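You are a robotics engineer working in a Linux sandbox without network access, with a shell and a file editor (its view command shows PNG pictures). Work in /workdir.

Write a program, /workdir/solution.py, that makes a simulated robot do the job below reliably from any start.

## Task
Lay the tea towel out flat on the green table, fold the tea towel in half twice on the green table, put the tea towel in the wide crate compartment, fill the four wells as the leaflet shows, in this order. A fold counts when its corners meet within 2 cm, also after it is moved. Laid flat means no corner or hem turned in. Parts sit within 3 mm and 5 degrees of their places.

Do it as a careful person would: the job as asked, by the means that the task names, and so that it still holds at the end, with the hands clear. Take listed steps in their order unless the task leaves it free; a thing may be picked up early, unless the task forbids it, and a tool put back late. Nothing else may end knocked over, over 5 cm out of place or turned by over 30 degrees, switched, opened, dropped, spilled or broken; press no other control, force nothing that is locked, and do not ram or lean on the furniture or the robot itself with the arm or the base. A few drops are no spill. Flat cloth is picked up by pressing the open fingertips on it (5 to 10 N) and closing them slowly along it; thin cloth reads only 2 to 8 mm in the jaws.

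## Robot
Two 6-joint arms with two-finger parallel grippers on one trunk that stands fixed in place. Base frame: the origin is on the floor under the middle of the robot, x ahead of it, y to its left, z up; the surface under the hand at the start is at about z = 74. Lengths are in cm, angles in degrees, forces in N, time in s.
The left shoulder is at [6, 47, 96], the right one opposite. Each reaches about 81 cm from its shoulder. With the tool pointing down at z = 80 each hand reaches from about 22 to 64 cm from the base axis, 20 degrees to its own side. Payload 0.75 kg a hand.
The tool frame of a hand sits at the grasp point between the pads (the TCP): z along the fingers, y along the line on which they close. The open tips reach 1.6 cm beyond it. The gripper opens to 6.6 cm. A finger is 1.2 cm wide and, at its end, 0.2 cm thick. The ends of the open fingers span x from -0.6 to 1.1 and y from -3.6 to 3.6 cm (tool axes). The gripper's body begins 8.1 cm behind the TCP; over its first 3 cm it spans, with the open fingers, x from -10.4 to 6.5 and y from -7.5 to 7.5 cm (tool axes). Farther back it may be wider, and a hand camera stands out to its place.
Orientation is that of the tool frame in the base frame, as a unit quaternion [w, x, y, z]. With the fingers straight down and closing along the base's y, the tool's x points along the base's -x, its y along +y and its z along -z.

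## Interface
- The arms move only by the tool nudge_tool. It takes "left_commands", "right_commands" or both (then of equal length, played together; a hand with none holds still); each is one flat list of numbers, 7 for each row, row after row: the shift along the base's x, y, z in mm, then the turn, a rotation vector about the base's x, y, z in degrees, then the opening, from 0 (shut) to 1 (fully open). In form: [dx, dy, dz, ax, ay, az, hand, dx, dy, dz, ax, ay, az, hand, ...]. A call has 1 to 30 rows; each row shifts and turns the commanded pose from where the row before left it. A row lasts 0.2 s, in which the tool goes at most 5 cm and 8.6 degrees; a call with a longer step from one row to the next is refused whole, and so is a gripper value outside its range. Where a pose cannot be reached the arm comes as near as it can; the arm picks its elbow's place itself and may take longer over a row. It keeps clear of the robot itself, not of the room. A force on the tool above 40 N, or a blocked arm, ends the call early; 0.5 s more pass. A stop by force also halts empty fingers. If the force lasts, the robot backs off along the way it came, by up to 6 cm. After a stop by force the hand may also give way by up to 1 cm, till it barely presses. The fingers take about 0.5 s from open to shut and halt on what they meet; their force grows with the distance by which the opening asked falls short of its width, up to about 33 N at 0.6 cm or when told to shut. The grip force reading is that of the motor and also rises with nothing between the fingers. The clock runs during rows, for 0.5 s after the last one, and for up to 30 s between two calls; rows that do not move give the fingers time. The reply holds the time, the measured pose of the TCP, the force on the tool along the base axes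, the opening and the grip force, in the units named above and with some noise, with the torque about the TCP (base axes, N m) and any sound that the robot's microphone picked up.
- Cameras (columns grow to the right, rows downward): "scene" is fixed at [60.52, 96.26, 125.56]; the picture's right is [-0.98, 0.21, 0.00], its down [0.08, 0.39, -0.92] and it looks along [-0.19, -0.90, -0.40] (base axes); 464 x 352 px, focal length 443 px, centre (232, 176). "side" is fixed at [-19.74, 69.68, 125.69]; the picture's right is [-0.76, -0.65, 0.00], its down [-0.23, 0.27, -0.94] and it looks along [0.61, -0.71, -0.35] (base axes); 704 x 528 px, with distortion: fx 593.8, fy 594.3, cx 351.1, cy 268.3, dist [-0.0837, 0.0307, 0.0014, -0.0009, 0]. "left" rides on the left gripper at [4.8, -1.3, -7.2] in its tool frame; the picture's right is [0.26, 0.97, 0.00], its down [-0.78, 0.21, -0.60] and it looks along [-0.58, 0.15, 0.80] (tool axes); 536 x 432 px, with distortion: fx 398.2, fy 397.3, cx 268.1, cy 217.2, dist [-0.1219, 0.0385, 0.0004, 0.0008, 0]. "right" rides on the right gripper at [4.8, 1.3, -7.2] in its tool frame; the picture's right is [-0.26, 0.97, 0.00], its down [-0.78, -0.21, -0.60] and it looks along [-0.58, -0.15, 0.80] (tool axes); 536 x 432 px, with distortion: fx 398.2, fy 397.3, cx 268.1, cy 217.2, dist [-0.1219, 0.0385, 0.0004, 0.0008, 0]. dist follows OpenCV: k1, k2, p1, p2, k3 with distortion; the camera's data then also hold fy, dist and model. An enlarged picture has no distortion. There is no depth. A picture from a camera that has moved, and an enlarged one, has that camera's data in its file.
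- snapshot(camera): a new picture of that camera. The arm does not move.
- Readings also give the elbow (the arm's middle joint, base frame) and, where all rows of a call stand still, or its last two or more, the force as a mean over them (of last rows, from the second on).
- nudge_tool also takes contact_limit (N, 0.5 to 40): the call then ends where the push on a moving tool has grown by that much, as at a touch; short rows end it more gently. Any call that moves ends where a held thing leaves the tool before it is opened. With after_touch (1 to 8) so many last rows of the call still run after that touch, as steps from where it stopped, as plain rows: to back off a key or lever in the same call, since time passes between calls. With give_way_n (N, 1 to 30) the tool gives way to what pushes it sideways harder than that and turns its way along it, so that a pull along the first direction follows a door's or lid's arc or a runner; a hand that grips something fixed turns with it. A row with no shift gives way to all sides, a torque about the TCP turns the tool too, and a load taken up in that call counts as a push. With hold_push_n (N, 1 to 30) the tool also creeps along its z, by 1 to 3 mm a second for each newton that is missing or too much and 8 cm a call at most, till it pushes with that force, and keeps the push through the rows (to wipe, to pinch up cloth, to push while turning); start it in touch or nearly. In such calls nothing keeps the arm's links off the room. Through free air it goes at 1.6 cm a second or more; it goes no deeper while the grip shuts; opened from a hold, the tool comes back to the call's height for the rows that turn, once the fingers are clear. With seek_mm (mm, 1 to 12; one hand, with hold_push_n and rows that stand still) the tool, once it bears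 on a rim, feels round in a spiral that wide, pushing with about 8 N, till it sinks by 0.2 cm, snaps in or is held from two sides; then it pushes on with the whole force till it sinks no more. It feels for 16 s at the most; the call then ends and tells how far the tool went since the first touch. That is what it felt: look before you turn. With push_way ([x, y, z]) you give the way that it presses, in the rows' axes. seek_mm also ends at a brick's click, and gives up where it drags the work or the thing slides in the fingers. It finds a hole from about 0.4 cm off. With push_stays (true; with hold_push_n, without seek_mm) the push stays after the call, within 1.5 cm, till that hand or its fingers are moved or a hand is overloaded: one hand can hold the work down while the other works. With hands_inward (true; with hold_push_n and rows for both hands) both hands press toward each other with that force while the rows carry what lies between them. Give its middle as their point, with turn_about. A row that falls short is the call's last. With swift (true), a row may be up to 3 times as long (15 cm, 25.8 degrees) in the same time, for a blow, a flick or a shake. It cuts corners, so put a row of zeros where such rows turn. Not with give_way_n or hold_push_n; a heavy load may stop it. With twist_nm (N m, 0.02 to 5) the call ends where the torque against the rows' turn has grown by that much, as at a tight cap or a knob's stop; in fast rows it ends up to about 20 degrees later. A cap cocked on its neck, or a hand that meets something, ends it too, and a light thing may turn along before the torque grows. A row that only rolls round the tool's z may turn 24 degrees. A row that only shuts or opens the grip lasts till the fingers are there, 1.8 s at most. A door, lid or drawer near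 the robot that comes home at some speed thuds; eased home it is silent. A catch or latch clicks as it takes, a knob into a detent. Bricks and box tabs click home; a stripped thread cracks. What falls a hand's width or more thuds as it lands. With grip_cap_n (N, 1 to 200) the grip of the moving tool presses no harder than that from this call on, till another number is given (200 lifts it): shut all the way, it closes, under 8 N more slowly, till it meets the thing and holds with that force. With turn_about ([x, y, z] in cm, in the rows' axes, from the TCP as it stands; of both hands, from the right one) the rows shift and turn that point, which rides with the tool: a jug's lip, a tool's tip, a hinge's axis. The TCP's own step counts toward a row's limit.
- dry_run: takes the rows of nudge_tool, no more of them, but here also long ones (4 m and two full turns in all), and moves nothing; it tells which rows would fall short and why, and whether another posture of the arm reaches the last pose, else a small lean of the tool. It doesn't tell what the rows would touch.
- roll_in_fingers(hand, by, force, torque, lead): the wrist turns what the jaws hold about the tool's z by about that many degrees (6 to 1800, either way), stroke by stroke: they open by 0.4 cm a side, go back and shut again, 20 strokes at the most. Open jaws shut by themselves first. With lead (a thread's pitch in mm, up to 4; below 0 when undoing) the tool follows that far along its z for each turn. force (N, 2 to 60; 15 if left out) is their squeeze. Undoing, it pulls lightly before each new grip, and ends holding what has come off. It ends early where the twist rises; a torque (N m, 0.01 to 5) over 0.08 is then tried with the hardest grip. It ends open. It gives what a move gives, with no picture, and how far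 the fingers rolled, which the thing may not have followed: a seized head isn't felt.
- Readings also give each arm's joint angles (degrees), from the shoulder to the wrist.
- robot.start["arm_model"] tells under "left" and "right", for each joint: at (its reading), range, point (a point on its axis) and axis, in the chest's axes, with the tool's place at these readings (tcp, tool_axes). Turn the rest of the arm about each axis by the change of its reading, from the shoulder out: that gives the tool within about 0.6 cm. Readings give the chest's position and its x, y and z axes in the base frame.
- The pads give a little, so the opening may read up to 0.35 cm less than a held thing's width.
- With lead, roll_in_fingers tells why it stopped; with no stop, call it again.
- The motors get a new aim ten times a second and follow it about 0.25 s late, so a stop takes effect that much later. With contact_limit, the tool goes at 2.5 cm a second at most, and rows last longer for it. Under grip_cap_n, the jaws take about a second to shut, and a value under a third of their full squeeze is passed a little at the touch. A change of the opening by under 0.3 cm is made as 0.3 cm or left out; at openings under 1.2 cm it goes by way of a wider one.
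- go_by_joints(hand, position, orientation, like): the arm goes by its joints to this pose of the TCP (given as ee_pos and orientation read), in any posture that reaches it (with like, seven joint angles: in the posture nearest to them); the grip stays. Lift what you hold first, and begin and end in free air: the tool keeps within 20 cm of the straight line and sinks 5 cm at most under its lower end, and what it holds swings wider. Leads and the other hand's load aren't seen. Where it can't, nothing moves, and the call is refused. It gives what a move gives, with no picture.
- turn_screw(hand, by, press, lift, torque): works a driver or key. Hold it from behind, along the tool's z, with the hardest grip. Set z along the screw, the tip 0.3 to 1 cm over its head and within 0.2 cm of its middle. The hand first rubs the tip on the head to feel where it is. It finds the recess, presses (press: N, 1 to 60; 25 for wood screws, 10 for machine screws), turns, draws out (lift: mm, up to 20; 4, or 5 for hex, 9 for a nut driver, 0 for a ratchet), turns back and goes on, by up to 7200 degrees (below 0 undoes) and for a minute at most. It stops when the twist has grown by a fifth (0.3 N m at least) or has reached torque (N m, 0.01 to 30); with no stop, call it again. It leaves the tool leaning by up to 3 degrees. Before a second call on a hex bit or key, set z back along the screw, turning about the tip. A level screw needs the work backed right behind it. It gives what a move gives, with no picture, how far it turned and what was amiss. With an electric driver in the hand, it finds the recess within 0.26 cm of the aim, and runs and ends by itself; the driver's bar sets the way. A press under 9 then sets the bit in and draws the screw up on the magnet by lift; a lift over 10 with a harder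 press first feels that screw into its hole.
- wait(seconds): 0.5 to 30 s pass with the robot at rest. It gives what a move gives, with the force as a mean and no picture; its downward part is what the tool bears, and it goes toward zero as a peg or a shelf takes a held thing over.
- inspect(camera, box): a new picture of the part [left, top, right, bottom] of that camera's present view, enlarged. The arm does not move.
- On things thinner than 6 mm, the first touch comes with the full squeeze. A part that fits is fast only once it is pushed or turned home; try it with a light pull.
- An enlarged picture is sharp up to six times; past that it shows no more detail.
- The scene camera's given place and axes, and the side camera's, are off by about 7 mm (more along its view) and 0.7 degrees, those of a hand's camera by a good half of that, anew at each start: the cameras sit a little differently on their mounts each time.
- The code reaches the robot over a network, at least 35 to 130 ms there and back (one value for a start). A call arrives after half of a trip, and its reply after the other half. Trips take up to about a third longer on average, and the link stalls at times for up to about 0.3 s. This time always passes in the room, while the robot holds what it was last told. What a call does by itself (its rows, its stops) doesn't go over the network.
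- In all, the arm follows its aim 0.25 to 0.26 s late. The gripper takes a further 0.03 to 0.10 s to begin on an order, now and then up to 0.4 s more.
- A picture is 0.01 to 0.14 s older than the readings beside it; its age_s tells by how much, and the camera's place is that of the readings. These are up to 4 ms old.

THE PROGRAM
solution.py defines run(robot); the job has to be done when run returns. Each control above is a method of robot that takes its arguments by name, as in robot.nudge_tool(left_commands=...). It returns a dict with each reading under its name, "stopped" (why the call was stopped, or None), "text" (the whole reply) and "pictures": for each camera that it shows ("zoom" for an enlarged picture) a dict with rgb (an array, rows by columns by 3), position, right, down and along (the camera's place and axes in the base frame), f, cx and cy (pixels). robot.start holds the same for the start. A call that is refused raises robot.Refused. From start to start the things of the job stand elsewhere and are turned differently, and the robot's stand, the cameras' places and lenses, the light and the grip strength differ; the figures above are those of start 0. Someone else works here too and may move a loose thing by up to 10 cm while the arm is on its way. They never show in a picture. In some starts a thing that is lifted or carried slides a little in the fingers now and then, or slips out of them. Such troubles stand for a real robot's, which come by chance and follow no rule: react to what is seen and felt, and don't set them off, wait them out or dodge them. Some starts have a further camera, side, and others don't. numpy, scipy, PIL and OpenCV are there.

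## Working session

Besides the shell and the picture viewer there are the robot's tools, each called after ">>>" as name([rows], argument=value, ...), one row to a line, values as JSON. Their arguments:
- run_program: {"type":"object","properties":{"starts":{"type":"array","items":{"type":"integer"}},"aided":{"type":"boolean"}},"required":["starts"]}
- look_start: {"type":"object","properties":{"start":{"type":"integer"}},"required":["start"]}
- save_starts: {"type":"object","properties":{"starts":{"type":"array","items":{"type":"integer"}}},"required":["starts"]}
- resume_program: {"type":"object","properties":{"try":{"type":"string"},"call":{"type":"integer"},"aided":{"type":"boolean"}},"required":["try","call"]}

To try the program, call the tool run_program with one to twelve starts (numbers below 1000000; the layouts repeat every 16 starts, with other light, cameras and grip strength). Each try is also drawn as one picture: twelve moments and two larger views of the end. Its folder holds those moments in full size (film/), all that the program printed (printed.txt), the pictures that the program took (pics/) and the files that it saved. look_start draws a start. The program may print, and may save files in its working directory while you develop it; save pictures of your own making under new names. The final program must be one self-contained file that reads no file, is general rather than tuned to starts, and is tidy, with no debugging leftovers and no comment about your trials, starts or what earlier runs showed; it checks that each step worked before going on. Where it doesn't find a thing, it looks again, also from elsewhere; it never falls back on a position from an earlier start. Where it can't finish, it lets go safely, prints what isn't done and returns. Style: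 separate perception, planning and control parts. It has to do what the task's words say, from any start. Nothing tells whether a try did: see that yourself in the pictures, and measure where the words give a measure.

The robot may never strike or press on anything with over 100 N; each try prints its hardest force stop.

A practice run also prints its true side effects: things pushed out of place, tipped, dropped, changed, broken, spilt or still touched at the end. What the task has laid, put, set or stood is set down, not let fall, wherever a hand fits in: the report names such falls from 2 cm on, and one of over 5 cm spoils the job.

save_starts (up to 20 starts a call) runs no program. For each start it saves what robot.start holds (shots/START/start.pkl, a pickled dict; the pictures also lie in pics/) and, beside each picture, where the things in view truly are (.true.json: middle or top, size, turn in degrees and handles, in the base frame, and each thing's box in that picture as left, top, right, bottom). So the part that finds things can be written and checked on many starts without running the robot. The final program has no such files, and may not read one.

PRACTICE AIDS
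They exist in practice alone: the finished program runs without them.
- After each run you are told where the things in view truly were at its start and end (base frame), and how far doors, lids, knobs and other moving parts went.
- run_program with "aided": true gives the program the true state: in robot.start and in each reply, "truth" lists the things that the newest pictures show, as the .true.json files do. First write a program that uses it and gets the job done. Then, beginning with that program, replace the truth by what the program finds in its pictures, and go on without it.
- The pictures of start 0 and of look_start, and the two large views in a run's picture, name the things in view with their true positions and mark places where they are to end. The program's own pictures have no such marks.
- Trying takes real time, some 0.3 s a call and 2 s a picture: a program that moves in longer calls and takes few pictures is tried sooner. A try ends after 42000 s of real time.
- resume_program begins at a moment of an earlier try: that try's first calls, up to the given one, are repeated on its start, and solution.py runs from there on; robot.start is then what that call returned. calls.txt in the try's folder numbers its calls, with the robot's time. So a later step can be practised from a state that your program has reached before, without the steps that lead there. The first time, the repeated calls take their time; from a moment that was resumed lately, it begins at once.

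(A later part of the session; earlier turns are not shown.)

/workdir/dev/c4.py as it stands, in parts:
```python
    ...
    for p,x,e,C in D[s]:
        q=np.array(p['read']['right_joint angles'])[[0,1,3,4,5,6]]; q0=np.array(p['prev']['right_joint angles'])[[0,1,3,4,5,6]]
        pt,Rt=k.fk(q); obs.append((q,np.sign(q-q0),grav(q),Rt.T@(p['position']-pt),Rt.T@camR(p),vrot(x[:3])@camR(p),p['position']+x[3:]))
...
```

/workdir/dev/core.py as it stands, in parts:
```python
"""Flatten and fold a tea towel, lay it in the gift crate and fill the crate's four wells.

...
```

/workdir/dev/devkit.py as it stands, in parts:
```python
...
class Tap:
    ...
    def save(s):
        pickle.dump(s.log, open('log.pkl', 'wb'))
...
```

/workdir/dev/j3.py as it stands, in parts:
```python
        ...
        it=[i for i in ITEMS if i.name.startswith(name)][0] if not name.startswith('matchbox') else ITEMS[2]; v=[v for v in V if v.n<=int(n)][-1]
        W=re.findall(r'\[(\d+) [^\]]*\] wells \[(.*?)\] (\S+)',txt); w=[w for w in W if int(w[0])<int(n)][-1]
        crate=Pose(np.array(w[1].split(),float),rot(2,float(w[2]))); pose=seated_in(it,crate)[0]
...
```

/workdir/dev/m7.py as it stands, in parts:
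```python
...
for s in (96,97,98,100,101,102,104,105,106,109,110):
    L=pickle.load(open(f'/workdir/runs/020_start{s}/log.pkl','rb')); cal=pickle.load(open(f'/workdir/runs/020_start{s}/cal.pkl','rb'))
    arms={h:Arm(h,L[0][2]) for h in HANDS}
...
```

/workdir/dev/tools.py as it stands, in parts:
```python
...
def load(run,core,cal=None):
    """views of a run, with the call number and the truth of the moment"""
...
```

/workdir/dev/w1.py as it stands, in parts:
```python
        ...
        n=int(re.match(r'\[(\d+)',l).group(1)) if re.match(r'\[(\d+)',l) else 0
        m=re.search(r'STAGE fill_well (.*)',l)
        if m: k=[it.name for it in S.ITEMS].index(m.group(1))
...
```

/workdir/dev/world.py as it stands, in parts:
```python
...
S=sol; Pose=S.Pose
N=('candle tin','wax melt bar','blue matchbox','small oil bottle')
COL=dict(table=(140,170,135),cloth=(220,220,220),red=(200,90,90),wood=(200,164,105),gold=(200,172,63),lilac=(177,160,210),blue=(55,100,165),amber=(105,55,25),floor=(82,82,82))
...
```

```bash
cd /workdir; sed -n 1,310p src/c_things.py
```

```text
# ======================================================================================
# Perception: table, crate, leaflet and items
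# ======================================================================================

class TopView:
    """A grid on a level plane, and what the views show at each of its cells."""

    def __init__(self, views, low, high, cell, z=TABLE_Z + 0.1):
        self.low, self.cell = np.asarray(low, float), cell
        self.xy = np.dstack(np.meshgrid(*(np.arange(a, b, cell) for a, b in zip(low, high)), indexing="ij"))
        self.points = at_height(self.xy, z)
        self.pixels = {view: view.project(self.points) for view in views}

    def count(self, colour, others=()):
        """In how many of the views each cell has that colour."""
        return sum(np.round(view.share(colour, uv, others)) for view, uv in self.pixels.items())

    @cached_property
    def bare(self):
        return self.count("table") > 0

    def at(self, mask, xy):
        return ndimage.map_coordinates(mask.astype(np.uint8), ((xy - self.low) / self.cell).T, order=0, mode="nearest") > 0

    def best(self, scores):
        return self.xy[np.unravel_index(scores.argmax(), scores.shape)]

    def outside(self, blocks, margin):
        return np.all([block.distance(self.points) > margin for block in blocks], axis=0)

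    def patch(self, mask, weight=1.0):
        """The connected part of a mask that weighs most, without its whiskers."""
        radius = max(1, round(0.3 / self.cell))
        labels, count = ndimage.label(grown(shrunk(mask, radius), radius + 1) & mask)
        if count == 0:
            raise Failure("a thing is not in sight")
        return labels == 1 + np.argmax(ndimage.sum(mask * weight, labels, range(1, count + 1)))


def box_points(x, y, z):
    return np.array(list(itertools.product((-x / 2, x / 2), (-y / 2, y / 2), (-z / 2, z / 2))))


def ring_points(*rings):
    return np.array([[*along(angle) * radius, z] for radius, z in rings for angle in range(0, 360, 15)])


class Solid:
    """A thing of known shape, made of convex parts, that is placed by its outline against the table."""

    def __init__(self, *parts):
        self.parts, self.points = parts, np.vstack(parts)

    def resting(self, xy, yaw, tilt=np.eye(3)):
        return Pose(at_height(xy, TABLE_Z - (self.points @ tilt[2]).min()), rot(2, yaw) @ tilt)

    def misses(self, pose, view, rim):
        """How many pixels the rim points lie outside the outline."""
        gaps = []
        for part in self.parts:
            local = (pose.p + part @ pose.R.T - view.camera.p) @ view.camera.R
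            hull = cv2.convexHull((local[:, :2] / np.maximum(local[:, 2:], 1.0)).astype(np.float32))[:, 0].astype(float)
            normals = -across(unit(np.roll(hull, -1, 0) - hull))
            gaps.append((rim @ normals.T - (hull * normals).sum(1)).max(1))
        return np.min(gaps, axis=0) * view.focal[0] - 0.8

    def fit(self, views, pose, play=2.0):
        """Shift a pose by up to about play, and turn it about the vertical, to fit the views."""
        def moved(x):
            return Pose(pose.p + [x[0], x[1], 0], rot(2, x[2] * 10) @ pose.R)

        def residuals(x):
            return np.concatenate([self.misses(moved(x), view, rim) for view, rim in rims.items()]), 0.3

        x = np.zeros(3)
        for reach in (play, play / 2, play / 4, 0.25, 0.15):
            bands = {view: max(3.0, reach * view.focal[0] / norm(pose.p - view.camera.p)) for view in views}
            rims = {view: view.rim[abs(self.misses(moved(x), view, view.rim)) < band][::2] for view, band in bands.items()}
            for _ in range(2):
                x = robust_step(residuals, x, np.mean(list(bands.values())) / 3, np.array([play, play, 4.0]))[0]
        return moved(x)

    def silhouette(self, pose, view):
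        mask = np.zeros(view.rgb.shape[:2], np.uint8)
        for part in self.parts:
            uv = view.project(pose.p + part @ pose.R.T)
            cv2.fillConvexPoly(mask, cv2.convexHull(np.round(uv).astype(np.int32)), 1)
        return mask > 0

    def agreement(self, views, pose):
        """The share of the visible outline that has table outside it, less that with table inside."""
        outer, inner = [], []
        for view in views:
            mask, table = self.silhouette(pose, view), view.mask("table")
            play = max(2, round(0.2 * view.focal[0] / norm(pose.p - view.camera.p)))
            outer.append(table[grown(mask, play + 2) & ~grown(mask, play) & ~view.fingers])
            inner.append(table[shrunk(mask, play) & ~shrunk(mask, play + 2) & ~view.fingers])
        outer, inner = np.concatenate(outer), np.concatenate(inner)
        return outer.sum() / (len(outer) + 20) - 2 * inner.sum() / (len(inner) + 1)


class Item(Solid):
    """A thing for a well: its colour, its well in the crate's axes, and where below its top it is held."""

    def __init__(self, name, colour, well, hold, *parts):
        super().__init__(*parts)
        self.name, self.colour, self.well, self.hold = name, colour, np.array(well), hold
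        self.size = np.ptp(self.points, axis=0)
        self.round = len(self.points) > 8

    def coloured(self, views, pose):
        """How many pixels within the outline have the item's colour, per view."""
        return np.array([view.mask(self.colour)[self.silhouette(pose, view)].sum() for view in views])

    def contour(self, view, pose):
        """Points of the body that lie on its outline, and the outline's outward directions in the picture."""
        rows = []
        for part in self.parts:
            uv = view.project(pose.p + part @ pose.R.T)
            ring = cv2.convexHull(uv.astype(np.float32), returnPoints=False)[:, 0]
            for i, j in zip(ring, np.roll(ring, -1)):
                count = int(norm(uv[j] - uv[i]) / 5) + 1
                rows += [[*(part[i] + (part[j] - part[i]) * (k + 0.5) / count), *-across(unit(uv[j] - uv[i]))] for k in range(count)]
        return np.hsplit(np.array(rows), [3])

    def fit_held(self, view, pose, tool):
        """The pose in the fingers of the camera's own hand that puts the outline on the picture's edges."""
        (points, normals), pivot = self.contour(view, pose), tip_of(tool)

        def moved(x):
            turn = turn_matrix(tool.R[:, 1] * x[3])
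            return Pose(pivot + turn @ (pose.p - pivot) + tool.R @ x[:3], turn @ pose.R)

        best, spread = np.zeros(4), np.array([0.6, 0.2, 0.7, 7.0])
        steps = np.array(list(itertools.product(*(np.linspace(-1, 1, count) for count in (7, 3, 5, 5)))))
        for share, gap in ((1, 4), (0.45, 2.5), (0.2, 1.5), (0.1, 1)):
            options = best + steps * spread * share
            contrasts = view.contrast(np.array([p + points @ R.T for p, R in map(moved, options)]), normals * gap)
            best = options[np.argmax(contrasts - 0.02 * norm(options / spread) ** 2)]
        return moved(best)

    def stands_at(self, view, pose):
        """Whether the outline of the item's upper part fits the picture's edges best at this pose, and has its colour."""
        points, normals = self.contour(view, pose)
        upper = points[:, 2] > WELL_DEPTH + 0.6 - self.size[2] / 2
        shifts = at_height(list(itertools.product(np.arange(-2.1, 2.2, 0.15), repeat=2)), 0.0)
        contrasts = view.contrast(pose.p + shifts[:, None] + points[upper] @ pose.R.T, normals[upper] * 2.5)
        return norm(shifts[contrasts.argmax()]) < 0.7 and self.coloured([view], pose)[0] > 100

    def top_first(self, views, pose):
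        """The pose, turned end for end if the gold lid is seen at its foot."""
        if self.colour != "gold":
            return pose
        lid = Solid(self.points[self.points[:, 2] > 0], self.points[self.points[:, 2] > 0] * [1, 1, 0.5])
        poses = pose, Pose(pose.p, pose.R @ rot(0, 180))
        return max(poses, key=lambda p: sum(view.mask("gold")[lid.silhouette(p, view)].sum() for view in views))

    def guess(self, views, xy, tilt, yaws):
        """The resting pose near a place that covers most of the item's colour and least of the table."""
        shifts = at_height(list(itertools.product(np.arange(-4, 4.1, 0.4), repeat=2)), 0.0)
        points = np.vstack([self.points[::1 + 2 * self.round] * share for share in (0.85, 0.6, 0.3)])
        options = []
        for pose in (self.resting(xy, yaw, tilt) for yaw in yaws):
            placed = pose.p + points @ pose.R.T + shifts[:, None]
            scores = sum(view.share(self.colour, uv) - 3 * view.share("table", uv)
                         for view in views for uv in [view.project(placed)]).sum(1)
            scores = ndimage.uniform_filter(scores.reshape(21, 21), 2).ravel()
            options.append((scores.max(), Pose(pose.p + shifts[scores.argmax()], pose.R)))
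        return [pose for _, pose in sorted(options, key=lambda option: -option[0])[:3]]

    def identify(self, views, xy):
        """The best pose near a place, standing or else lying, and its agreement with the views."""
        half_turn = range(0, 180, 20)
        postures = [(np.eye(3), [0] if self.round else half_turn),
                    (rot(0, 90), range(0, 360, 20) if len(self.parts) > 1 else half_turn)]
        postures += [] if self.round else [(rot(1, 90), half_turn)]
        best = (-math.inf, None)
        for tilt, yaws in postures:
            for pose in self.guess(views, xy, tilt, yaws) if best[0] < 0.85 else []:
                pose = self.fit(views, pose, 1.0)
                best = max(best, (self.agreement(views, pose) - 0.05 * (tilt[2, 2] < 1), pose), key=lambda b: b[0])
        return best

    def find(self, views, others, near, radius):
        """The item's pose within a radius of a place, or None if no pose agrees enough with the views."""
        tops = [TopView(views, np.subtract(near[:2], radius), np.add(near[:2], radius), 0.5, TABLE_Z + z)
                for z in (0.8, 3.0, 5.2)]
        votes = sum(top.count(self.colour, others) * ~top.bare for top in tops)
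        votes = ndimage.gaussian_filter(votes, 2) * (ndimage.uniform_filter(tops[0].bare.astype(float), 25) > 0.2)
        for _ in range(4):
            xy = tops[0].best(votes)
            counts = self.coloured(views, self.resting(xy, 0))
            best = [views[i] for i in np.argsort(-counts)[:4] if counts[i] > 20]
            score, pose = self.identify(best, xy) if best and votes.max() > 0.1 else (0, None)
            if score > 0.45:
                return self.top_first(best, pose)
            votes[norm(tops[0].xy - xy) < 5] = 0
        return None


# In the order of the leaflet's steps.
ITEMS = [
    Item("candle tin", "gold", (9.6, -10.55), 1.9, ring_points((2.69, -2.8), (2.75, 2.8))),
    Item("wax melt bar", "lilac", (2.55, -10.55), 2.6, box_points(5.0, 1.8, 7.5)),
    Item("matchbox", "blue", (-3.5, -10.55), 1.8, box_points(3.6, 1.5, 5.6)),
    Item("oil bottle", "amber", (-9.75, -10.55), 3.9, ring_points((1.6, -3.8), (1.6, 1.0), (0.9, 1.9)),
         ring_points((1.0, 1.8), (1.0, 3.8))),
]
CRATE_SIZE = np.array([28.0, 28.8, 3.6])
CRATE_FLOOR_Z, WELL_DEPTH, CHAMFER = TABLE_Z + 0.5, 2.25, 0.15
COMPARTMENT, COMPARTMENT_SIZE = np.array([0.0, 3.5]), np.array([26.6, 20.4])
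CRATE = Solid(box_points(*CRATE_SIZE))
LEAFLET_SIZE = np.array([19.3, 42.0, 27.6])
LEAFLET = Solid(np.array([(x, y, z) for x, z in ((-9.65, -13.8), (9.65, -13.8), (0.0, 13.8)) for y in (-21, 21)]))


def find_left_edge(top):
    """The y at which the table ends on the left."""
    table = grown(shrunk(top.bare, 2), 2)
    rows = table[(top.xy[:, 0, 0] > 22) & (top.xy[:, 0, 0] < 60) & table.any(1)]
    if len(rows) == 0:
        raise Failure("the table's edge is not in sight")
    return float(np.percentile(top.xy[0, -1, 1] - rows[:, ::-1].argmax(1) * top.cell, 65))


def find_near_edge(top):
    """The x at which the table begins."""
    table = top.patch(top.bare)
    return float(np.percentile(top.xy[0, 0, 0] + table[:, table.any(0)].argmax(0) * top.cell, 30))


def find_crate(views, top):
    """The crate's pose; its wells lie along the side to the right."""
    wood = ndimage.uniform_filter(((top.count("wood") > 1) & ~top.bare).astype(float), CRATE_SIZE[:2] // top.cell)
    return refit_crate(views, CRATE.resting(top.best(wood), 0), 3.0)


def refit_crate(views, pose, play):
    views = [view for view in views if view.mask("wood").mean() > 0.08]
    if views:
        pose = CRATE.fit(views, pose, play)
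        if CRATE.agreement(views, pose) > 0.3:
            return pose
    raise Failure("the crate is not in sight")


def in_crate(crate, xy):
    """A place that is given in the crate's axes."""
    return crate.p[:2] + crate.R[:2, :2] @ xy


def well_rim(item):
    """Points on the inner rim of an item's well in the crate's axes, and their outward directions."""
    half = item.size[1::-1] / 2 + 0.04
    if item.round:
        outward = np.array([along(angle) for angle in range(0, 360, 12)])
        points = outward * half
    else:
        outward = np.repeat([along(angle) for angle in range(0, 360, 90)], 8, axis=0)
        points = (outward + across(outward) * np.tile(np.linspace(-0.75, 0.75, 8), 4)[:, None]) * half
    return np.c_[at_height(points + item.well, CRATE_SIZE[2] / 2 - CHAMFER), at_height(outward, 0.0)]


def align_wells(view, crate, items):
    """Fit the crate to its outline, then to the rims of these items' empty wells; also gives the share of the rims that fits."""
    for play in (2.0, 1.5):
        crate = CRATE.fit([view], CRATE.resting(crate.p, heading(crate.R[:, 0])), play)
    points, outward = np.hsplit(np.vstack([well_rim(item) for item in items]), 2)
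    shade = np.log(view.smooth.sum(2) + 20)

    def pixels(shift, ways):
        local = points[:, None] + outward[:, None] * np.reshape(ways, (-1, 1))
        return view.project(crate.p + shift + local @ crate.R.T).astype(np.float32)

    def in_sight(uv):
        return view.inside(uv).all(1) & ~cv2.remap(view.fingers.astype(np.uint8), uv, None, cv2.INTER_NEAREST).any(1)

    def contrast(shift):
        uv = pixels(shift, [-0.2, 0.2])
        return np.clip(np.diff(cv2.remap(shade, uv, None, cv2.INTER_LINEAR))[in_sight(uv)], -0.1, 0.1).sum()

    def residuals(shift):
        return ((pixels(shift, 0)[:, 0] - found) * normals).sum(1), clear / 3

    shift = max(at_height(list(itertools.product(np.arange(-1.4, 1.5, 0.2), repeat=2)), 0.0), key=contrast)
    for reach in (0.45, 0.3, 0.15):
        uv = pixels(shift, np.linspace(-reach, reach, 31))
        profile = cv2.remap(shade, uv, None, cv2.INTER_LINEAR)
        rise = profile[:, 4:] - profile[:, :-4]
        clear = in_sight(uv) & (rise.max(1) > 0.1 * reach)
        found, normals = uv[np.arange(len(uv)), rise.argmax(1) + 2], unit(uv[:, -1] - uv[:, 0])
        for _ in range(3):
            shift = robust_step(residuals, shift, 6 * reach, np.array([1.0, 1.0, 0.3]))[0]
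    return Pose(crate.p + shift, crate.R), np.sum(clear & (abs(residuals(shift)[0]) < 1.5)) / max(25, in_sight(uv).sum())


def towel_in_crate(views, crate):
    """The area of cloth within the crate's wide compartment, and that on its walls."""
    centre = in_crate(crate, COMPARTMENT)
    areas = []
    for z, inner, outer in ((CRATE_FLOOR_Z + 1.0, -99, 0.0), (TABLE_Z + CRATE_SIZE[2], 0.1, 0.7)):
        top = TopView(views, centre - 17, centre + 17, 0.2, z)
        beyond = (abs((top.xy - centre) @ crate.R[:2, :2]) - COMPARTMENT_SIZE / 2).max(-1)
        cloth = (top.count("cloth") > 0) & (top.count("wood") == 0) & ~top.bare
        areas.append((cloth & (beyond > inner) & (beyond < outer)).sum() * top.cell ** 2)
    return areas
```

```bash
cd /workdir; for s in 197 199 202 203; do ls runs/033_start$s/pics | grep png | tail -22 | tr '\n' ' '; echo; done; cat runs/033_start197/pics/$(ls runs/033_start197/pics | grep json | tail -1) | head -c 900
```

```text
343_left.png 356_right.png 358_right.png 366_right.png 376_right.png 378_left.png 392_right.png 394_right.png 403_right.png 412_right.png 422_right.png 432_right.png 442_right.png 444_right.png 446_left.png 447_right.png 449_left.png 450_right.png 452_left.png 453_right.png 455_left.png 456_right.png 
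409_right.png 419_right.png 430_right.png 432_left.png 445_right.png 447_right.png 458_right.png 468_right.png 477_right.png 486_right.png 495_right.png 505_right.png 516_right.png 518_right.png 520_left.png 521_right.png 523_left.png 524_right.png 526_left.png 527_right.png 529_left.png 530_right.png 
339_right.png 341_right.png 351_right.png 359_right.png 362_left.png 375_right.png 377_right.png 388_right.png 398_right.png 407_right.png 417_right.png 428_right.png 438_right.png 440_right.png 442_left.png 443_right.png 445_left.png 446_right.png 448_left.png 449_right.png 451_left.png 452_right.png 
636_right.png 644_right.png 653_right.png 655_left.png 668_right.png 670_right.png 679_right.png 688_right.png 698_right.png 707_right.png 716_right.png 726_right.png 737_right.png 739_right.png 741_left.png 742_right.png 744_left.png 745_right.png 747_left.png 748_right.png 750_left.png 751_right.png 
{"position": [25.99, -25.82, 117.32], "right": [-0.2949, 0.9476, -0.1233], "down": [0.9215, 0.3162, 0.2256], "along": [0.2526, -0.0471, -0.9664], "f": 398.2, "cx": 268.1, "cy": 217.2, "fy": 397.3, "dist": [-0.1219, 0.0385, 0.0004, 0.0008, 0], "model": "radial", "age_s": 0.037}
```

```bash
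cd /workdir; python3 - <<'EOF'
from PIL import Image, ImageDraw
rows=[('197',[394,403,412,422,432,442]),('202',[377,388,398,407,417,428])]
W,H=402,324
im=Image.new('RGB',(W*4,H*3))
k=0
for s,ns in rows:
    for n in ns:
        p=Image.open(f'runs/033_start{s}/pics/{n}_right.png').convert('RGB').resize((W,H))
        ImageDraw.Draw(p).text((4,4),f'{s} {n}',fill=(255,255,0)); im.paste(p,(k%4*W,k//4*H)); k+=1
im.save('view/a.png')
EOF
grep -n "^def plan_move" -B42 -A50 src/f_plan.py | cut -d- -f2- | sed -n 1,120p
```

```text
def jaw_width(grip):
    return min(JAW_SPAN, grip.width + 2.6)


def pose_cost(arm, pose, width, blocks):
    """How awkward a pose for taking or leaving an item is; infinite if it is not clear or out of reach."""
    joints = [arm.inverse(p, 0) for p in (pose, drawn_back(pose, 7))]
    if any(q is None for q in joints):
        return math.inf
    centres, radii = arm_balls(arm, joints[0], width)
    gap = gap_to_blocks((centres, radii), blocks)
    heights = centres[:, 2] - radii - TABLE_Z
    if gap < 0.2 or heights[:8].min() < 0 or heights[8:].min() < 1:
        return math.inf
    roll = abs(joints[0][5] + joints[0][3] * math.cos(math.radians(joints[0][4])))
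    lean, room = math.degrees(math.acos(np.clip(-pose.R[2, 2], -1, 1))), min(map(arm.room, joints))
    return lean + 0.08 * roll + 2 * max(0, roll - 140) + 8 * max(0, 2 - gap) + 15 * max(0, 2 - room)


def item_gap(item, pose, blocks):
    return gap_to_blocks((pose.p + item.points @ pose.R.T, 0.0), blocks)


def plan_carry(arm, item, grip, start, goal, blocks):
    """Tool poses that take an item, as low as is clear, from over its start to over its goal."""
    tools = [moved_by(pose, grip.tool) for pose in (start, goal)]
    bearings = [heading(tool.p - arm.shoulder) for tool in tools]
    turn = np.diff([b + wrap(heading(tool.R[:, 1]) - 90 - b) for b, tool in zip(bearings, tools)])[0]
    for lift in (2.5, 5.5, 9.5):
        z = max(start.p[2] + lift, TABLE_Z + item.size.max() / 2 + lift)
        ends = Pose(at_height(start.p, z), start.R), Pose(at_height(goal.p, z), rot(2, -turn) @ goal.R)
        shares = np.linspace(0, 1, 3 + int(norm(goal.p - start.p) / 4 + abs(turn) / 25))
        poses = [Pose(pose.p, rot(2, turn * t) @ pose.R) for t in shares for pose in [blend(*ends, t)]]
        joints = [arm.inverse(moved_by(pose, grip.tool), 0) for pose in poses]
        if all(q is not None and gap_to_blocks(arm_balls(arm, q, grip.width), blocks) > 1 and item_gap(item, pose, blocks) > 0.8
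               for q, pose in zip(joints, poses)) and abs(np.diff(joints, axis=0)).max() < 90:
            return [moved_by(pose, grip.tool) for pose in poses]
    return None


485:def plan_move(arm, item, start, goals, blocks, for_well=False):
    """The handiest grip and goal for moving an item, or None."""
    grips = grips_on(item, start, for_well)
    picks = [(pose_cost(arm, moved_by(start, grip.tool), jaw_width(grip), blocks) + 2 * grip.width, grip) for grip in grips]
    goals = [goal for goal in goals if for_well or item_gap(item, goal, blocks) > 1]
    best = (math.inf, None)
    for pick_cost, grip in sorted(picks, key=lambda pick: pick[0]):
        for goal in goals if pick_cost < best[0] else []:
            cost = pick_cost + pose_cost(arm, moved_by(goal, grip.tool), grip.width + 1.2, blocks)
            if cost < best[0] and plan_carry(arm, item, grip, start, goal, blocks):
                best = (cost, (grip, goal))
    return best[1]


def standing_at(item, xy):
    return [item.resting(xy, yaw) for yaw in range(0, 360, 15)]


def lying_at(item, xy, pose, shoulder):
    """Poses in which an item that lies like this one has its top toward a shoulder, ready to be stood up."""
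    turn = heading(shoulder[:2] - xy) - heading(pose.R[:, 2])
    return [item.resting(xy, turn + swing, pose.R) for swing in (0, -30, 30)]


def plan_drag(arm, pose, toward, blocks):
    """Poses that draw an item, lying where it cannot be gripped, into the clear under the fingertips."""
    yaw, angle = heading(pose.p - arm.shoulder), heading(toward - pose.p[:2])
    ways = [np.linspace(pose.p, pose.p + at_height(along(angle + swing), 0.0) * 8, 6) for swing in (0, 30, -30, 60, -60)]
    way = max(ways, key=lambda way: min(4.5, gap_to_blocks((way[2:], 0.0), blocks)))
    return plan_skid(arm, way[0, :2], way[-1, :2], (yaw, yaw), 2 * pose.p[2] - TABLE_Z)


def seated_in(item, crate):
    """The item's poses in its well."""
    centre = crate.p + crate.R @ at_height(item.well, (CRATE_SIZE[2] + item.size[2]) / 2 - WELL_DEPTH)
    return [Pose(centre, crate.R @ rot(2, yaw)) for yaw in (range(0, 360, 15) if item.round else (90, 270))]
```

View /workdir/view/a.png

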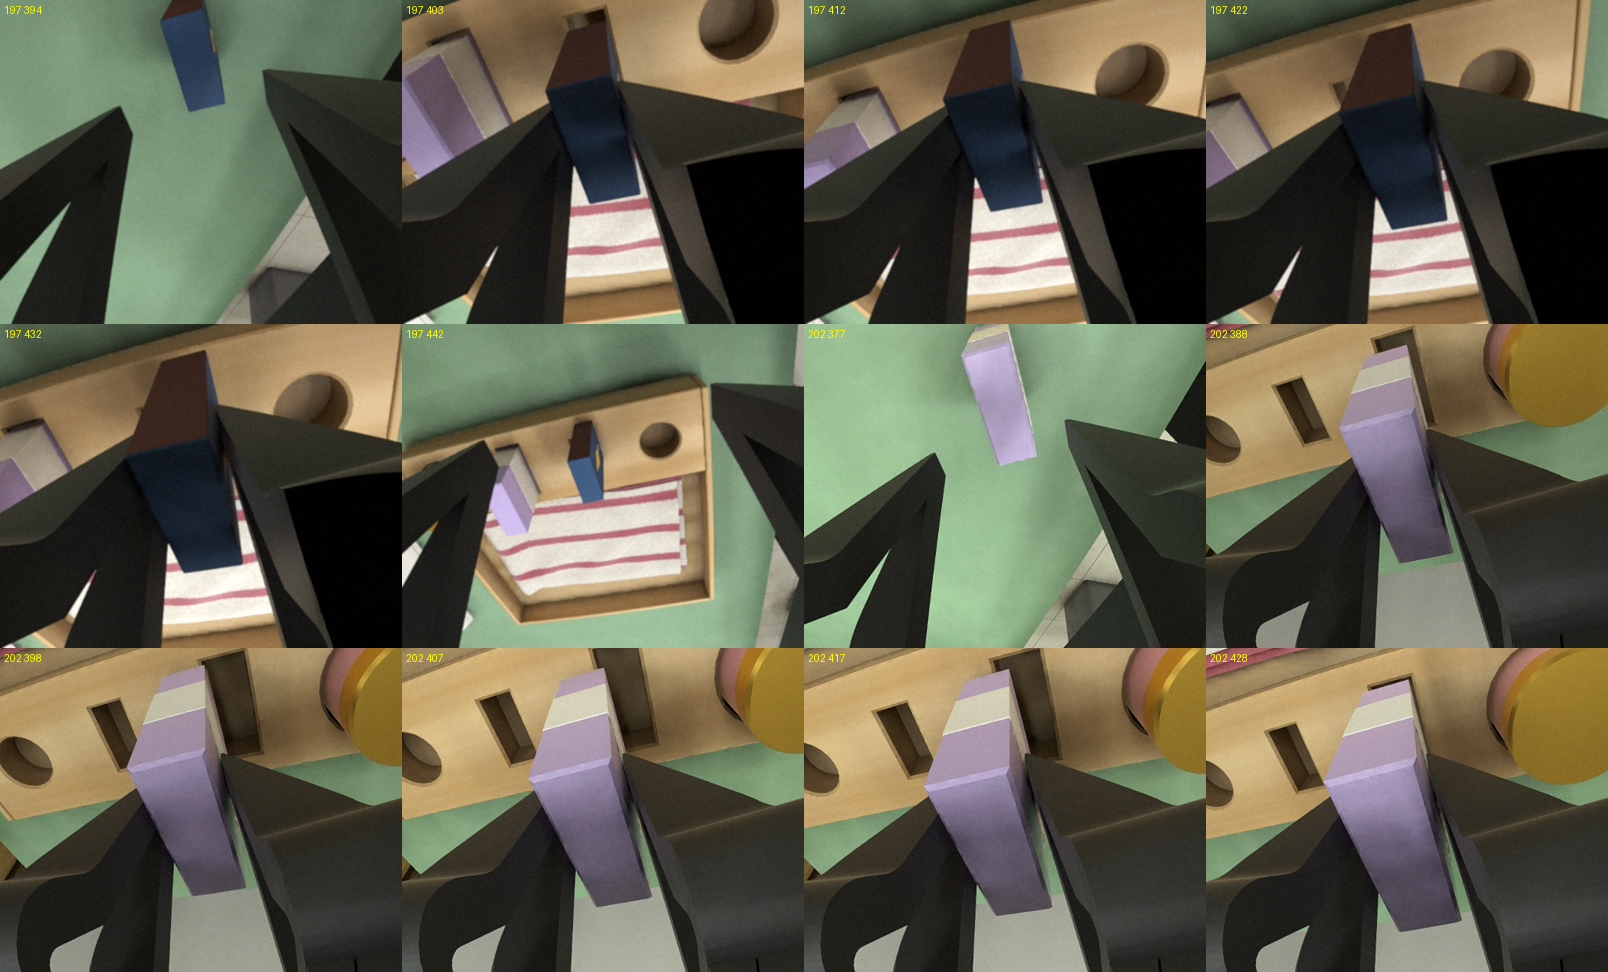

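```bash
cd /workdir/dev; cat w5.py; cat log1.py | sed -n 18,80p | cut -c1-260; sed -n 1,110p ../src/b_view.py; ls -la ../runs/028_start178/ | head; ls -d ../runs/02[5-8]_* | wc -l
```

```text
"""insertions: true offset from the well at hover, tip errors and forces"""
import sys,re,ast,glob,pickle,numpy as np
np.set_printoptions(precision=2,suppress=True,linewidth=200,sign=' ',floatmode='fixed')
W={'candle tin':9.6,'wax melt bar':2.55,'matchbox':-3.5,'oil bottle':-9.75}
vec=lambda s:np.array(s.replace(',',' ').split(),float)
for d in sorted(x for r in sys.argv[1:] for x in glob.glob(f'/workdir/runs/{r}_start*')):
    T=open(d+'/dev.txt').read().splitlines()
    if not any('over well' in l for l in T): continue
    L=pickle.load(open(d+'/log.pkl','rb')); out=''
    for l in T:
        m=re.search(r'over well r tip \[(.*?)\] err \[(.*?)\].* F \[(.*?)\]',l)
        if m:
            if out: print(out)
            tip0,e0,f0=map(vec,m.groups())
        m=re.search(r'\[(\d+).*\] hover (.*?) \[(.*?)\] yaw (\S+) tilt (\S+)',l)
        if m:
            c=[t for t in L[int(m.group(1))][2]['truth'] if 'crate' in t['name'] and 'centre' in t][0]; a=np.radians(c['yaw']+90)
            w=np.array(c['centre'][:2])+np.array([[np.cos(a),-np.sin(a)],[np.sin(a),np.cos(a)]])@[W[m.group(2)],-10.55]
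            out=f"{d[-12:]} {m.group(2)[:6]} off {vec(m.group(3))[:2]-w} err {e0} t{m.group(5)}"
        m=re.search(r'sunk r tip \[(.*?)\] err \[(.*?)\].* F \[(.*?)\]',l)
        if m: out+=f" |{vec(m.group(2))} dF{vec(m.group(3))[2]-f0[2]:5.1f}"
        m=re.search(r'final .* \[(.*?)\] yaw (\S+) tilt (\S+)',l)
        if m and out: print(out,'->',vec(m.group(1))[2],m.group(3)); out=''
    if out: print(out)
def hook(cls, name, before=None, after=None):
    f = getattr(cls, name)
    def g(self, *a, **k):
        if before: before(self, *a)
        r = f(self, *a, **k)
        if after: after(self, r, *a)
        return r
    setattr(cls, name, g)
def fhook(name, after):
    f = globals()[name]
    def g(*a, **k):
        r = f(*a, **k); after(r, *a); return r
    globals()[name] = g
def fail(self, *a):
    Exception.__init__(self, *a); say('FAILURE', *a, [f.name for f in traceback.extract_stack()[-8:-1] if f.name != 'g'])
Failure.__init__ = fail
def rep(g, hands, tag):
    for h in hands:
        a, b = g.pose(h), g.target(h); say(tag, h[0], 'tip', tip_of(a), 'err', tip_of(a) - tip_of(b), 'op', g.opening(h), 'F', g.force(h))
def surveyed(s, r):
    pickle.dump({h: a.errors for h, a in s.rig.arms.items()}, open('cal.pkl', 'wb'))
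    say('crate', s.crate.p, heading(s.crate.R[:, 0]), 'leaflet', s.leaflet.p, 'edges', s.layout.near_edge, s.layout.left_edge)
    for it in ITEMS: ti(it, 'found', s.places[it]) if s.places[it] else say('NOT FOUND', it.name)
hook(Scene, 'survey', after=surveyed)
hook(Scene, 'find_item', after=lambda s, r, it, *a: (fresh(), ti(it, 'refound', s.places[it])))
def seen(s, t, *a):
    say('seen', t.quad.corners.round(1).tolist(), 'L', t.quad.lengths, 'W', t.quad.widths, 'rag %.1f area %.0f' % (t.raggedness(), t.area)); tw('is', True)
hook(Scene, 'see_towel', after=seen)
for cls, names in ((TowelWork, ('flatten', 'fold_lengthwise', 'fold_across', 'pack')), (ItemWork, ('clear_table', 'fill_well'))):
    for n in names: hook(cls, n, lambda s, *a, n=n: say('STAGE', n, *[getattr(x, 'name', 'again') for x in a]), lambda s, r, *a, n=n: say('DONE', n, *[getattr(x, 'name', 'again') for x in a]))
hook(TowelWork, 'choose_hem', after=lambda s, r, t, *a: say('hem', 'long' if r[0].long else 'short', r[0].side, [r[0].corners[h].p for h in HANDS], r[0].length, 'pull', r[1]))
hook(Rig, 'pinch', lambda g, P, *a: say('pinch', [(h[0], k.spot, round(k.yaw), k.pitch) for h, k in P.items()]), lambda g, r, P, *a: (rep(g, P, 'pinched'), [g.look(h) for h in P], tw('pinched')))
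hook(Rig, 'let_go', lambda g, P, *a: (rep(g, P, 'held'), tw('held')))
hook(Rig, 'unpinch', lambda g, P, *a: (rep(g, P, 'held'), tw('held')) if list(P.values())[0].sweep else say('REPINCH', list(P)), lambda g, r, P, *a: ([g.look(h) for h in P], tw('ironed')) if list(P.values())[0].sweep else 0)
hook(Rig, 'gather', after=lambda g, r, P, *a: say('gathered', {h[0]: g.opening(h) for h in P}))
fhook('distance_to_table', lambda r, *a: say('margin', r))
hook(TowelWork, 'aim_by_stripe', after=lambda s, r, *a: say('stripe aim %.2f' % r, s.stripe))
hook(Towel, 'fold_mismatch', after=lambda t, r, st: say('MISMATCH %.2f' % r, [np.array(t.fold_errors(h, st)) for h in HANDS], 'true', gaps()))
def gaps():
    C = np.array(fresh()['tea towel']['own_corners']); return np.array([norm(C[i] - C[j]) for i, j in ((0, 1), (3, 2), (0, 3), (1, 2), (0, 2), (1, 3))]).round(1)
def tc(tag):
    T = [t for k, t in fresh().items() if 'crate' in k and 'centre' in t][0]; say(tag, T['centre'], T.get('yaw'), T.get('tilt'))
hook(Scene, 'see_packet', after=lambda s, r, *a: say('PACKET', r, gaps()))
hook(Scene, 'see_overhang', after=lambda s, r, *a: say('edge', s.layout.left_edge, gaps()))
hook(TowelWork, 'move_crate', after=lambda s, r, xy: (say('CRATE goal', xy, 'seen', s.scene.crate.p), tc('crate is'), say('GAPS', gaps())))
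hook(Rig, 'grip', after=lambda g, r, h, w: (say('web grip', r, g.opening(h)), g.look(h)) if w == WEB_WIDTH else 0)
hook(Rig, 'jaws', lambda g, W, *a: rep(g, W, 'dragged') if W.get('right') == WEB_WIDTH + 1.0 else 0)
hook(TowelWork, 'bring_end', after=lambda s, r, *a: (rep(s.rig, ['left'], 'brought'), tw('brought', True), say('GAPS', gaps())) if getattr(s, 'packing', 0) else 0)
hook(TowelWork, 'lay_in_crate', lambda s, *a: setattr(s, 'packing', 1), lambda s, r, *a: say('LAID', gaps()))
hook(Rig, 'press', after=lambda g, r, P, *a: (say('level', r), rep(g, P, 'pressed')))
hook(TowelWork, 'trail', after=lambda s, r, *a: tw('trailed', True))
hook(TowelWork, 'take_overhang', after=lambda s, r, *a: (say('depth', a[0] - r.depth), rep(s.rig, ['left'], 'taken'), s.rig.look('left')))
hook(TowelWork, 'pack', after=lambda s, r: tw('packed', True))
fhook('towel_in_crate', lambda r, *a: (say('in crate', r), tw('crate', True)))
fhook('align_wells', lambda r, v, c, i: say('wells', r[0].p, heading(r[0].R[:, 0]), 'share %.2f' % r[1]))
hook(Item, 'stands_at', after=lambda it, r, v, p: (fresh(), say('seated?', r), ti(it, 'final')))
hook(ItemWork, 'pick', after=lambda s, r, h, it, grip: (ti(it, 'picked', r), rep(s.rig, [h], 'grip')))
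hook(ItemWork, 'insert', after=lambda s, r, h, *a: (rep(s.rig, [h], 'down'), s.rig.look(h)))
def toolfor(s, r, h, it, grip, goal):
    say('held shift', relative(r, moved_by(goal, grip.tool)).p, turn_vector(relative(r, moved_by(goal, grip.tool)).R).round(1))
hook(ItemWork, 'tool_for', after=toolfor)
hook(ItemWork, 'bring', after=lambda s, r, h, grip, poses, speed, **k: rep(s.rig, [h], 'sunk') if speed == 4 else 0)
def settled(g, r, hands, tol=0, *a):


# ======================================================================================
# Perception: pictures and self-calibration
# ======================================================================================

# Ranges of log(red / green), log(blue / green) and brightness, all taken against the table's own.
COLOURS = {
    "table": (-0.15, 0.085, -0.11, 0.11, 0.45, 9), "cloth": (0.085, 2.0, -0.03, 0.6, 0.55, 9),
    "red": (0.48, 2.0, 0.08, 0.6, 0.2, 9), "wood": (0.2, 0.7, -0.5, -0.03, 0.2, 9),
    "gold": (0.15, 0.62, -2.0, -0.44, 0.2, 9), "lilac": (0.17, 0.42, 0.31, 0.7, 0.5, 9),
    "blue": (-0.8, 0.0, 0.3, 1.2, 0.2, 9), "amber": (0.36, 1.5, -0.6, -0.08, 0.12, 0.72),
}


def disc(radius):
    return cv2.getStructuringElement(cv2.MORPH_ELLIPSE, (2 * radius + 1, 2 * radius + 1))


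def grown(mask, radius):
    return cv2.dilate(mask.astype(np.uint8), disc(radius)) > 0


def shrunk(mask, radius):
    return cv2.erode(mask.astype(np.uint8), disc(radius)) > 0


class View:
    """A hand camera's picture; its place follows the arm's latest calibration."""

    def __init__(self, picture, arm, q, opening):
        self.arm, self.q, self.opening = arm, q, opening
        self.rgb = np.ascontiguousarray(picture["rgb"], np.uint8)
        self.size = np.array(self.rgb.shape[1::-1])
        self.focal = np.array([picture["f"], picture.get("fy", picture["f"])])
        self.centre = np.array([picture["cx"], picture["cy"]])
        self.dist = np.array(picture.get("dist", np.zeros(5)), float)
        tool = arm.forward(q)
        axes = Rotation.from_matrix(np.array([picture[k] for k in ("right", "down", "along")]).T).as_matrix()
        self.mount = Pose(tool.R.T @ (picture["position"] - tool.p), tool.R.T @ axes)
        self.cached = (None, None)
        self.masks = {}

    def camera_with(self, errors):
        tool = self.arm.forward(self.q + self.arm.offset(self.q, errors))
        return Pose(tool.p + tool.R @ (self.mount.p + errors[9:12]), tool.R @ turn_matrix(errors[6:9]) @ self.mount.R)

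    @property
    def camera(self):
        if self.cached[0] is not self.arm.errors:
            self.cached = (self.arm.errors, self.camera_with(self.arm.errors))
        return self.cached[1]

    def project(self, points, camera=None):
        """Pixels of points; those far outside the view land far outside the picture."""
        camera = camera or self.camera
        local = (points - camera.p) @ camera.R
        xy = np.clip(local[..., :2] / np.maximum(local[..., 2:], 1e-3), -3, 3)
        x, y = xy[..., 0], xy[..., 1]
        k1, k2, p1, p2, _ = self.dist
        r2 = x * x + y * y
        radial = 1 + k1 * r2 + k2 * r2 * r2
        bent = np.stack([x * radial + 2 * p1 * x * y + p2 * (r2 + 2 * x * x),
                         y * radial + 2 * p2 * x * y + p1 * (r2 + 2 * y * y)], -1)
        return bent * self.focal + self.centre

    def local_rays(self, uv):
        K = np.array([[self.focal[0], 0, self.centre[0]], [0, self.focal[1], self.centre[1]], [0, 0, 1]])
        xy = cv2.undistortPoints(np.asarray(uv, float).reshape(-1, 1, 2), K, self.dist).reshape(-1, 2)
        return unit(at_height(xy, 1.0))

    def inside(self, uv, border=2):
        return ((uv >= border) & (uv <= self.size - 1 - border)).all(-1)

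    @cached_property
    def smooth(self):
        return cv2.GaussianBlur(self.rgb.astype(np.float32), (0, 0), 0.8)

    @cached_property
    def fingers(self):
        """The pixels that the hand's own fingers hide."""
        dark = shrunk(self.smooth.max(2) < 70, 2)
        labels = cv2.connectedComponents(dark.astype(np.uint8))[1]
        keep = [k for k in np.unique(np.r_[labels[-1], labels[150:, 0], labels[150:, -1]]) if k]
        return grown(np.isin(labels, keep), 7)

    @cached_property
    def tint(self):
        """Each pixel's hue and brightness against the table's."""
        rgb = self.smooth + 4
        hue = np.log(rgb[..., [0, 2]] / rgb[..., 1:2])
        green = (hue[..., 0] < -0.11) & (hue[..., 1] < -0.08) & (rgb[..., 1] > 70) & (rgb[..., 1] < 250)
        if green.mean() < 0.02:
            return np.dstack([hue + [0.19, 0.23], rgb.max(2) / 170])
        return np.dstack([hue - np.median(hue[green], axis=0), rgb.max(2) / np.median(rgb[green, 1])])

    def mask(self, colour):
        """The pixels of that colour."""
        if colour not in self.masks:
            low, high = np.reshape(COLOURS[colour], (3, 2)).T
            found = ((self.tint > low) & (self.tint < high)).all(2)
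            if colour == "lilac":
                found &= self.smooth[..., 2] > self.smooth[..., 1] + 12
            self.masks[colour] = cv2.medianBlur(found.astype(np.uint8), 3) > 0
        return self.masks[colour]

    def share(self, colour, uv, others=()):
        """How much of that colour there is at a grid of pixels, apart from what is on other things."""
        mask = self.mask(colour)
        if others:
total 161980
drwxr-xr-x   4 agent agent      4096 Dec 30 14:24 .
drwxr-xr-x 231 agent agent     12288 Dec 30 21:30 ..
-rw-r--r--   1 agent agent       437 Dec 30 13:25 cal.pkl
-rw-r--r--   1 agent agent     15491 Jan  1  1970 calls.txt
-rw-r--r--   1 agent agent     25864 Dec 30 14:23 dev.txt
drwxr-xr-x   2 agent agent      4096 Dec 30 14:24 film
-rw-r--r--   1 agent agent   1173293 Jan  1  1970 film.png
-rw-r--r--   1 agent agent 164454957 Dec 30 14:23 log.pkl
drwxr-xr-x   2 agent agent     20480 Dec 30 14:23 pics
48
```

```bash
cd /workdir/dev; grep -n "^def grips_on" -A26 ../src/f_plan.py | cut -d- -f2-; sed -n 110,135p ../src/b_view.py; cat > hd.py <<'EOF'
"""dataset of held-over-well pictures"""
import sys,re,glob,pickle,numpy as np
from core import *
NAMES=dict(zip(('candle tin','wax melt bar','matchbox','oil bottle'),('candle tin','wax melt bar','blue matchbox','small oil bottle')))
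vec=lambda s:np.array(s.replace(',',' ').split(),float)
out=[]
for d in sorted(x for r in sys.argv[1:] for x in glob.glob(f'/workdir/runs/{r}_start*')):
    try: T=open(d+'/dev.txt').read().splitlines()
    except: continue
    if not any('held shift' in l for l in T): continue
    L=pickle.load(open(d+'/log.pkl','rb')); cal=pickle.load(open(d+'/cal.pkl','rb')); done=[]
    for l in T:
        m=re.search(r'STAGE fill_well (.*)',l)
        if m: name=m.group(1)
        m=re.search(r'DONE fill_well (.*)',l)
        if m: done=done+[m.group(1)]
        m=re.search(r'\] wells \[(.*?)\] (\S+)',l)
        if m: crate=(vec(m.group(1)),float(m.group(2)))
        m=re.search(r'\[(\d+).*held shift',l)
        if m:
            n=int(m.group(1)); r=L[n][2]
            if 'right' not in r.get('pictures',{}): continue
            tr={t['name']:t for t in r.get('truth',[])}
            prev=[L[k][2] for k in range(n,0,-1) if 'right_joint angles' in L[k][2]][0]
            out.append(dict(run=d[-12:],n=n,name=name,done=done,crate=crate,pic=r['pictures']['right'],q=prev['right_joint angles'],op=prev['right_opening'],cal=cal['right'],model={k:v for k,v in L[0][2].items() if k not in('pictures',)},item=tr.get(NAMES[name]),tcrate=tr.get('gift crate')))
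pickle.dump(out,open('/tmp/held.pkl','wb')); print(len(out),sum(o['item'] is not None and o['tcrate'] is not None for o in out))
EOF
python3 hd.py 024 025 026 027 028
```

```text
431:def grips_on(item, pose, for_well):
    """Ways to hold an item, as the tool's pose in its axes; a well needs an upright hand on the broad faces."""
    yaws = range(0, 360, 15 if item.round else 180 if for_well else 90)
    leans = [0] if for_well else range(-54, 55, 6) if standing(pose) else range(-132, 133, 6)
    for R in itertools.starmap(tool_axes, itertools.product(yaws, leans)):
        width = item.size[0] if item.round else abs(R[:2, 1]) @ item.size[:2]
        if abs(pose.R[2] @ R[:, 1]) < (0.6 if item.round else 0.2) and pose.R[2] @ R[:, 2] < -0.58:
            if standing(pose):
                tip = UP * (item.size[2] / 2 - item.hold - 1.2 * (not for_well and R[2, 2] < -0.62))
            else:
                tip = R[:, 2] * 0.8 + pose.R[2] * max(0, TABLE_Z + 1.3 - pose.p[2])
            yield Grip(tip_pose(tip, R), width)


def jaw_width(grip):
    return min(JAW_SPAN, grip.width + 2.6)


def pose_cost(arm, pose, width, blocks):
    """How awkward a pose for taking or leaving an item is; infinite if it is not clear or out of reach."""
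    joints = [arm.inverse(p, 0) for p in (pose, drawn_back(pose, 7))]
    if any(q is None for q in joints):
        return math.inf
    centres, radii = arm_balls(arm, joints[0], width)
    gap = gap_to_blocks((centres, radii), blocks)
    heights = centres[:, 2] - radii - TABLE_Z
    if gap < 0.2 or heights[:8].min() < 0 or heights[8:].min() < 1:
        if others:
            mask = mask & ~grown(np.any([solid.silhouette(pose, self) for solid, pose in others], axis=0), 5)
        return cv2.remap(mask.astype(np.float32), uv.astype(np.float32), None, cv2.INTER_LINEAR)

    def contrast(self, outlines, steps):
        """For each outline, a row of points, how much the colour differs these steps in pixels to both sides of it."""
        colours, uv = np.dstack([self.tint[..., :2], np.log(self.tint[..., 2] + 0.05) / 2]).astype(np.float32), self.project(outlines)
        outer, inner = (cv2.remap(colours, (uv + steps * side).astype(np.float32), None, cv2.INTER_LINEAR,
                                  borderMode=cv2.BORDER_REPLICATE) for side in (1, -1))
        return np.tanh(norm(outer - inner) / 0.3).mean(1)

    @cached_property
    def rim(self):
        """Where the bare table ends in the picture, as points on the plane at distance 1."""
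        table = self.mask("table")
        uv = np.argwhere(table & ~shrunk(table, 1) & ~self.fingers)[:, ::-1]
        rays = self.local_rays(uv) if len(uv) else np.zeros((0, 3))
        return rays[:, :2] / rays[:, 2:]

    @cached_property
    def features(self):
        """Lines of sight, descriptors and weights of the picture's keypoints."""
        sift = cv2.SIFT_create(900, contrastThreshold=0.012, enable_precise_upscale=True)
        points, descriptors = sift.detectAndCompute(cv2.cvtColor(self.rgb, cv2.COLOR_RGB2GRAY),
                                                    (~self.fingers).astype(np.uint8))
        if len(points) < 2:
144 144
```

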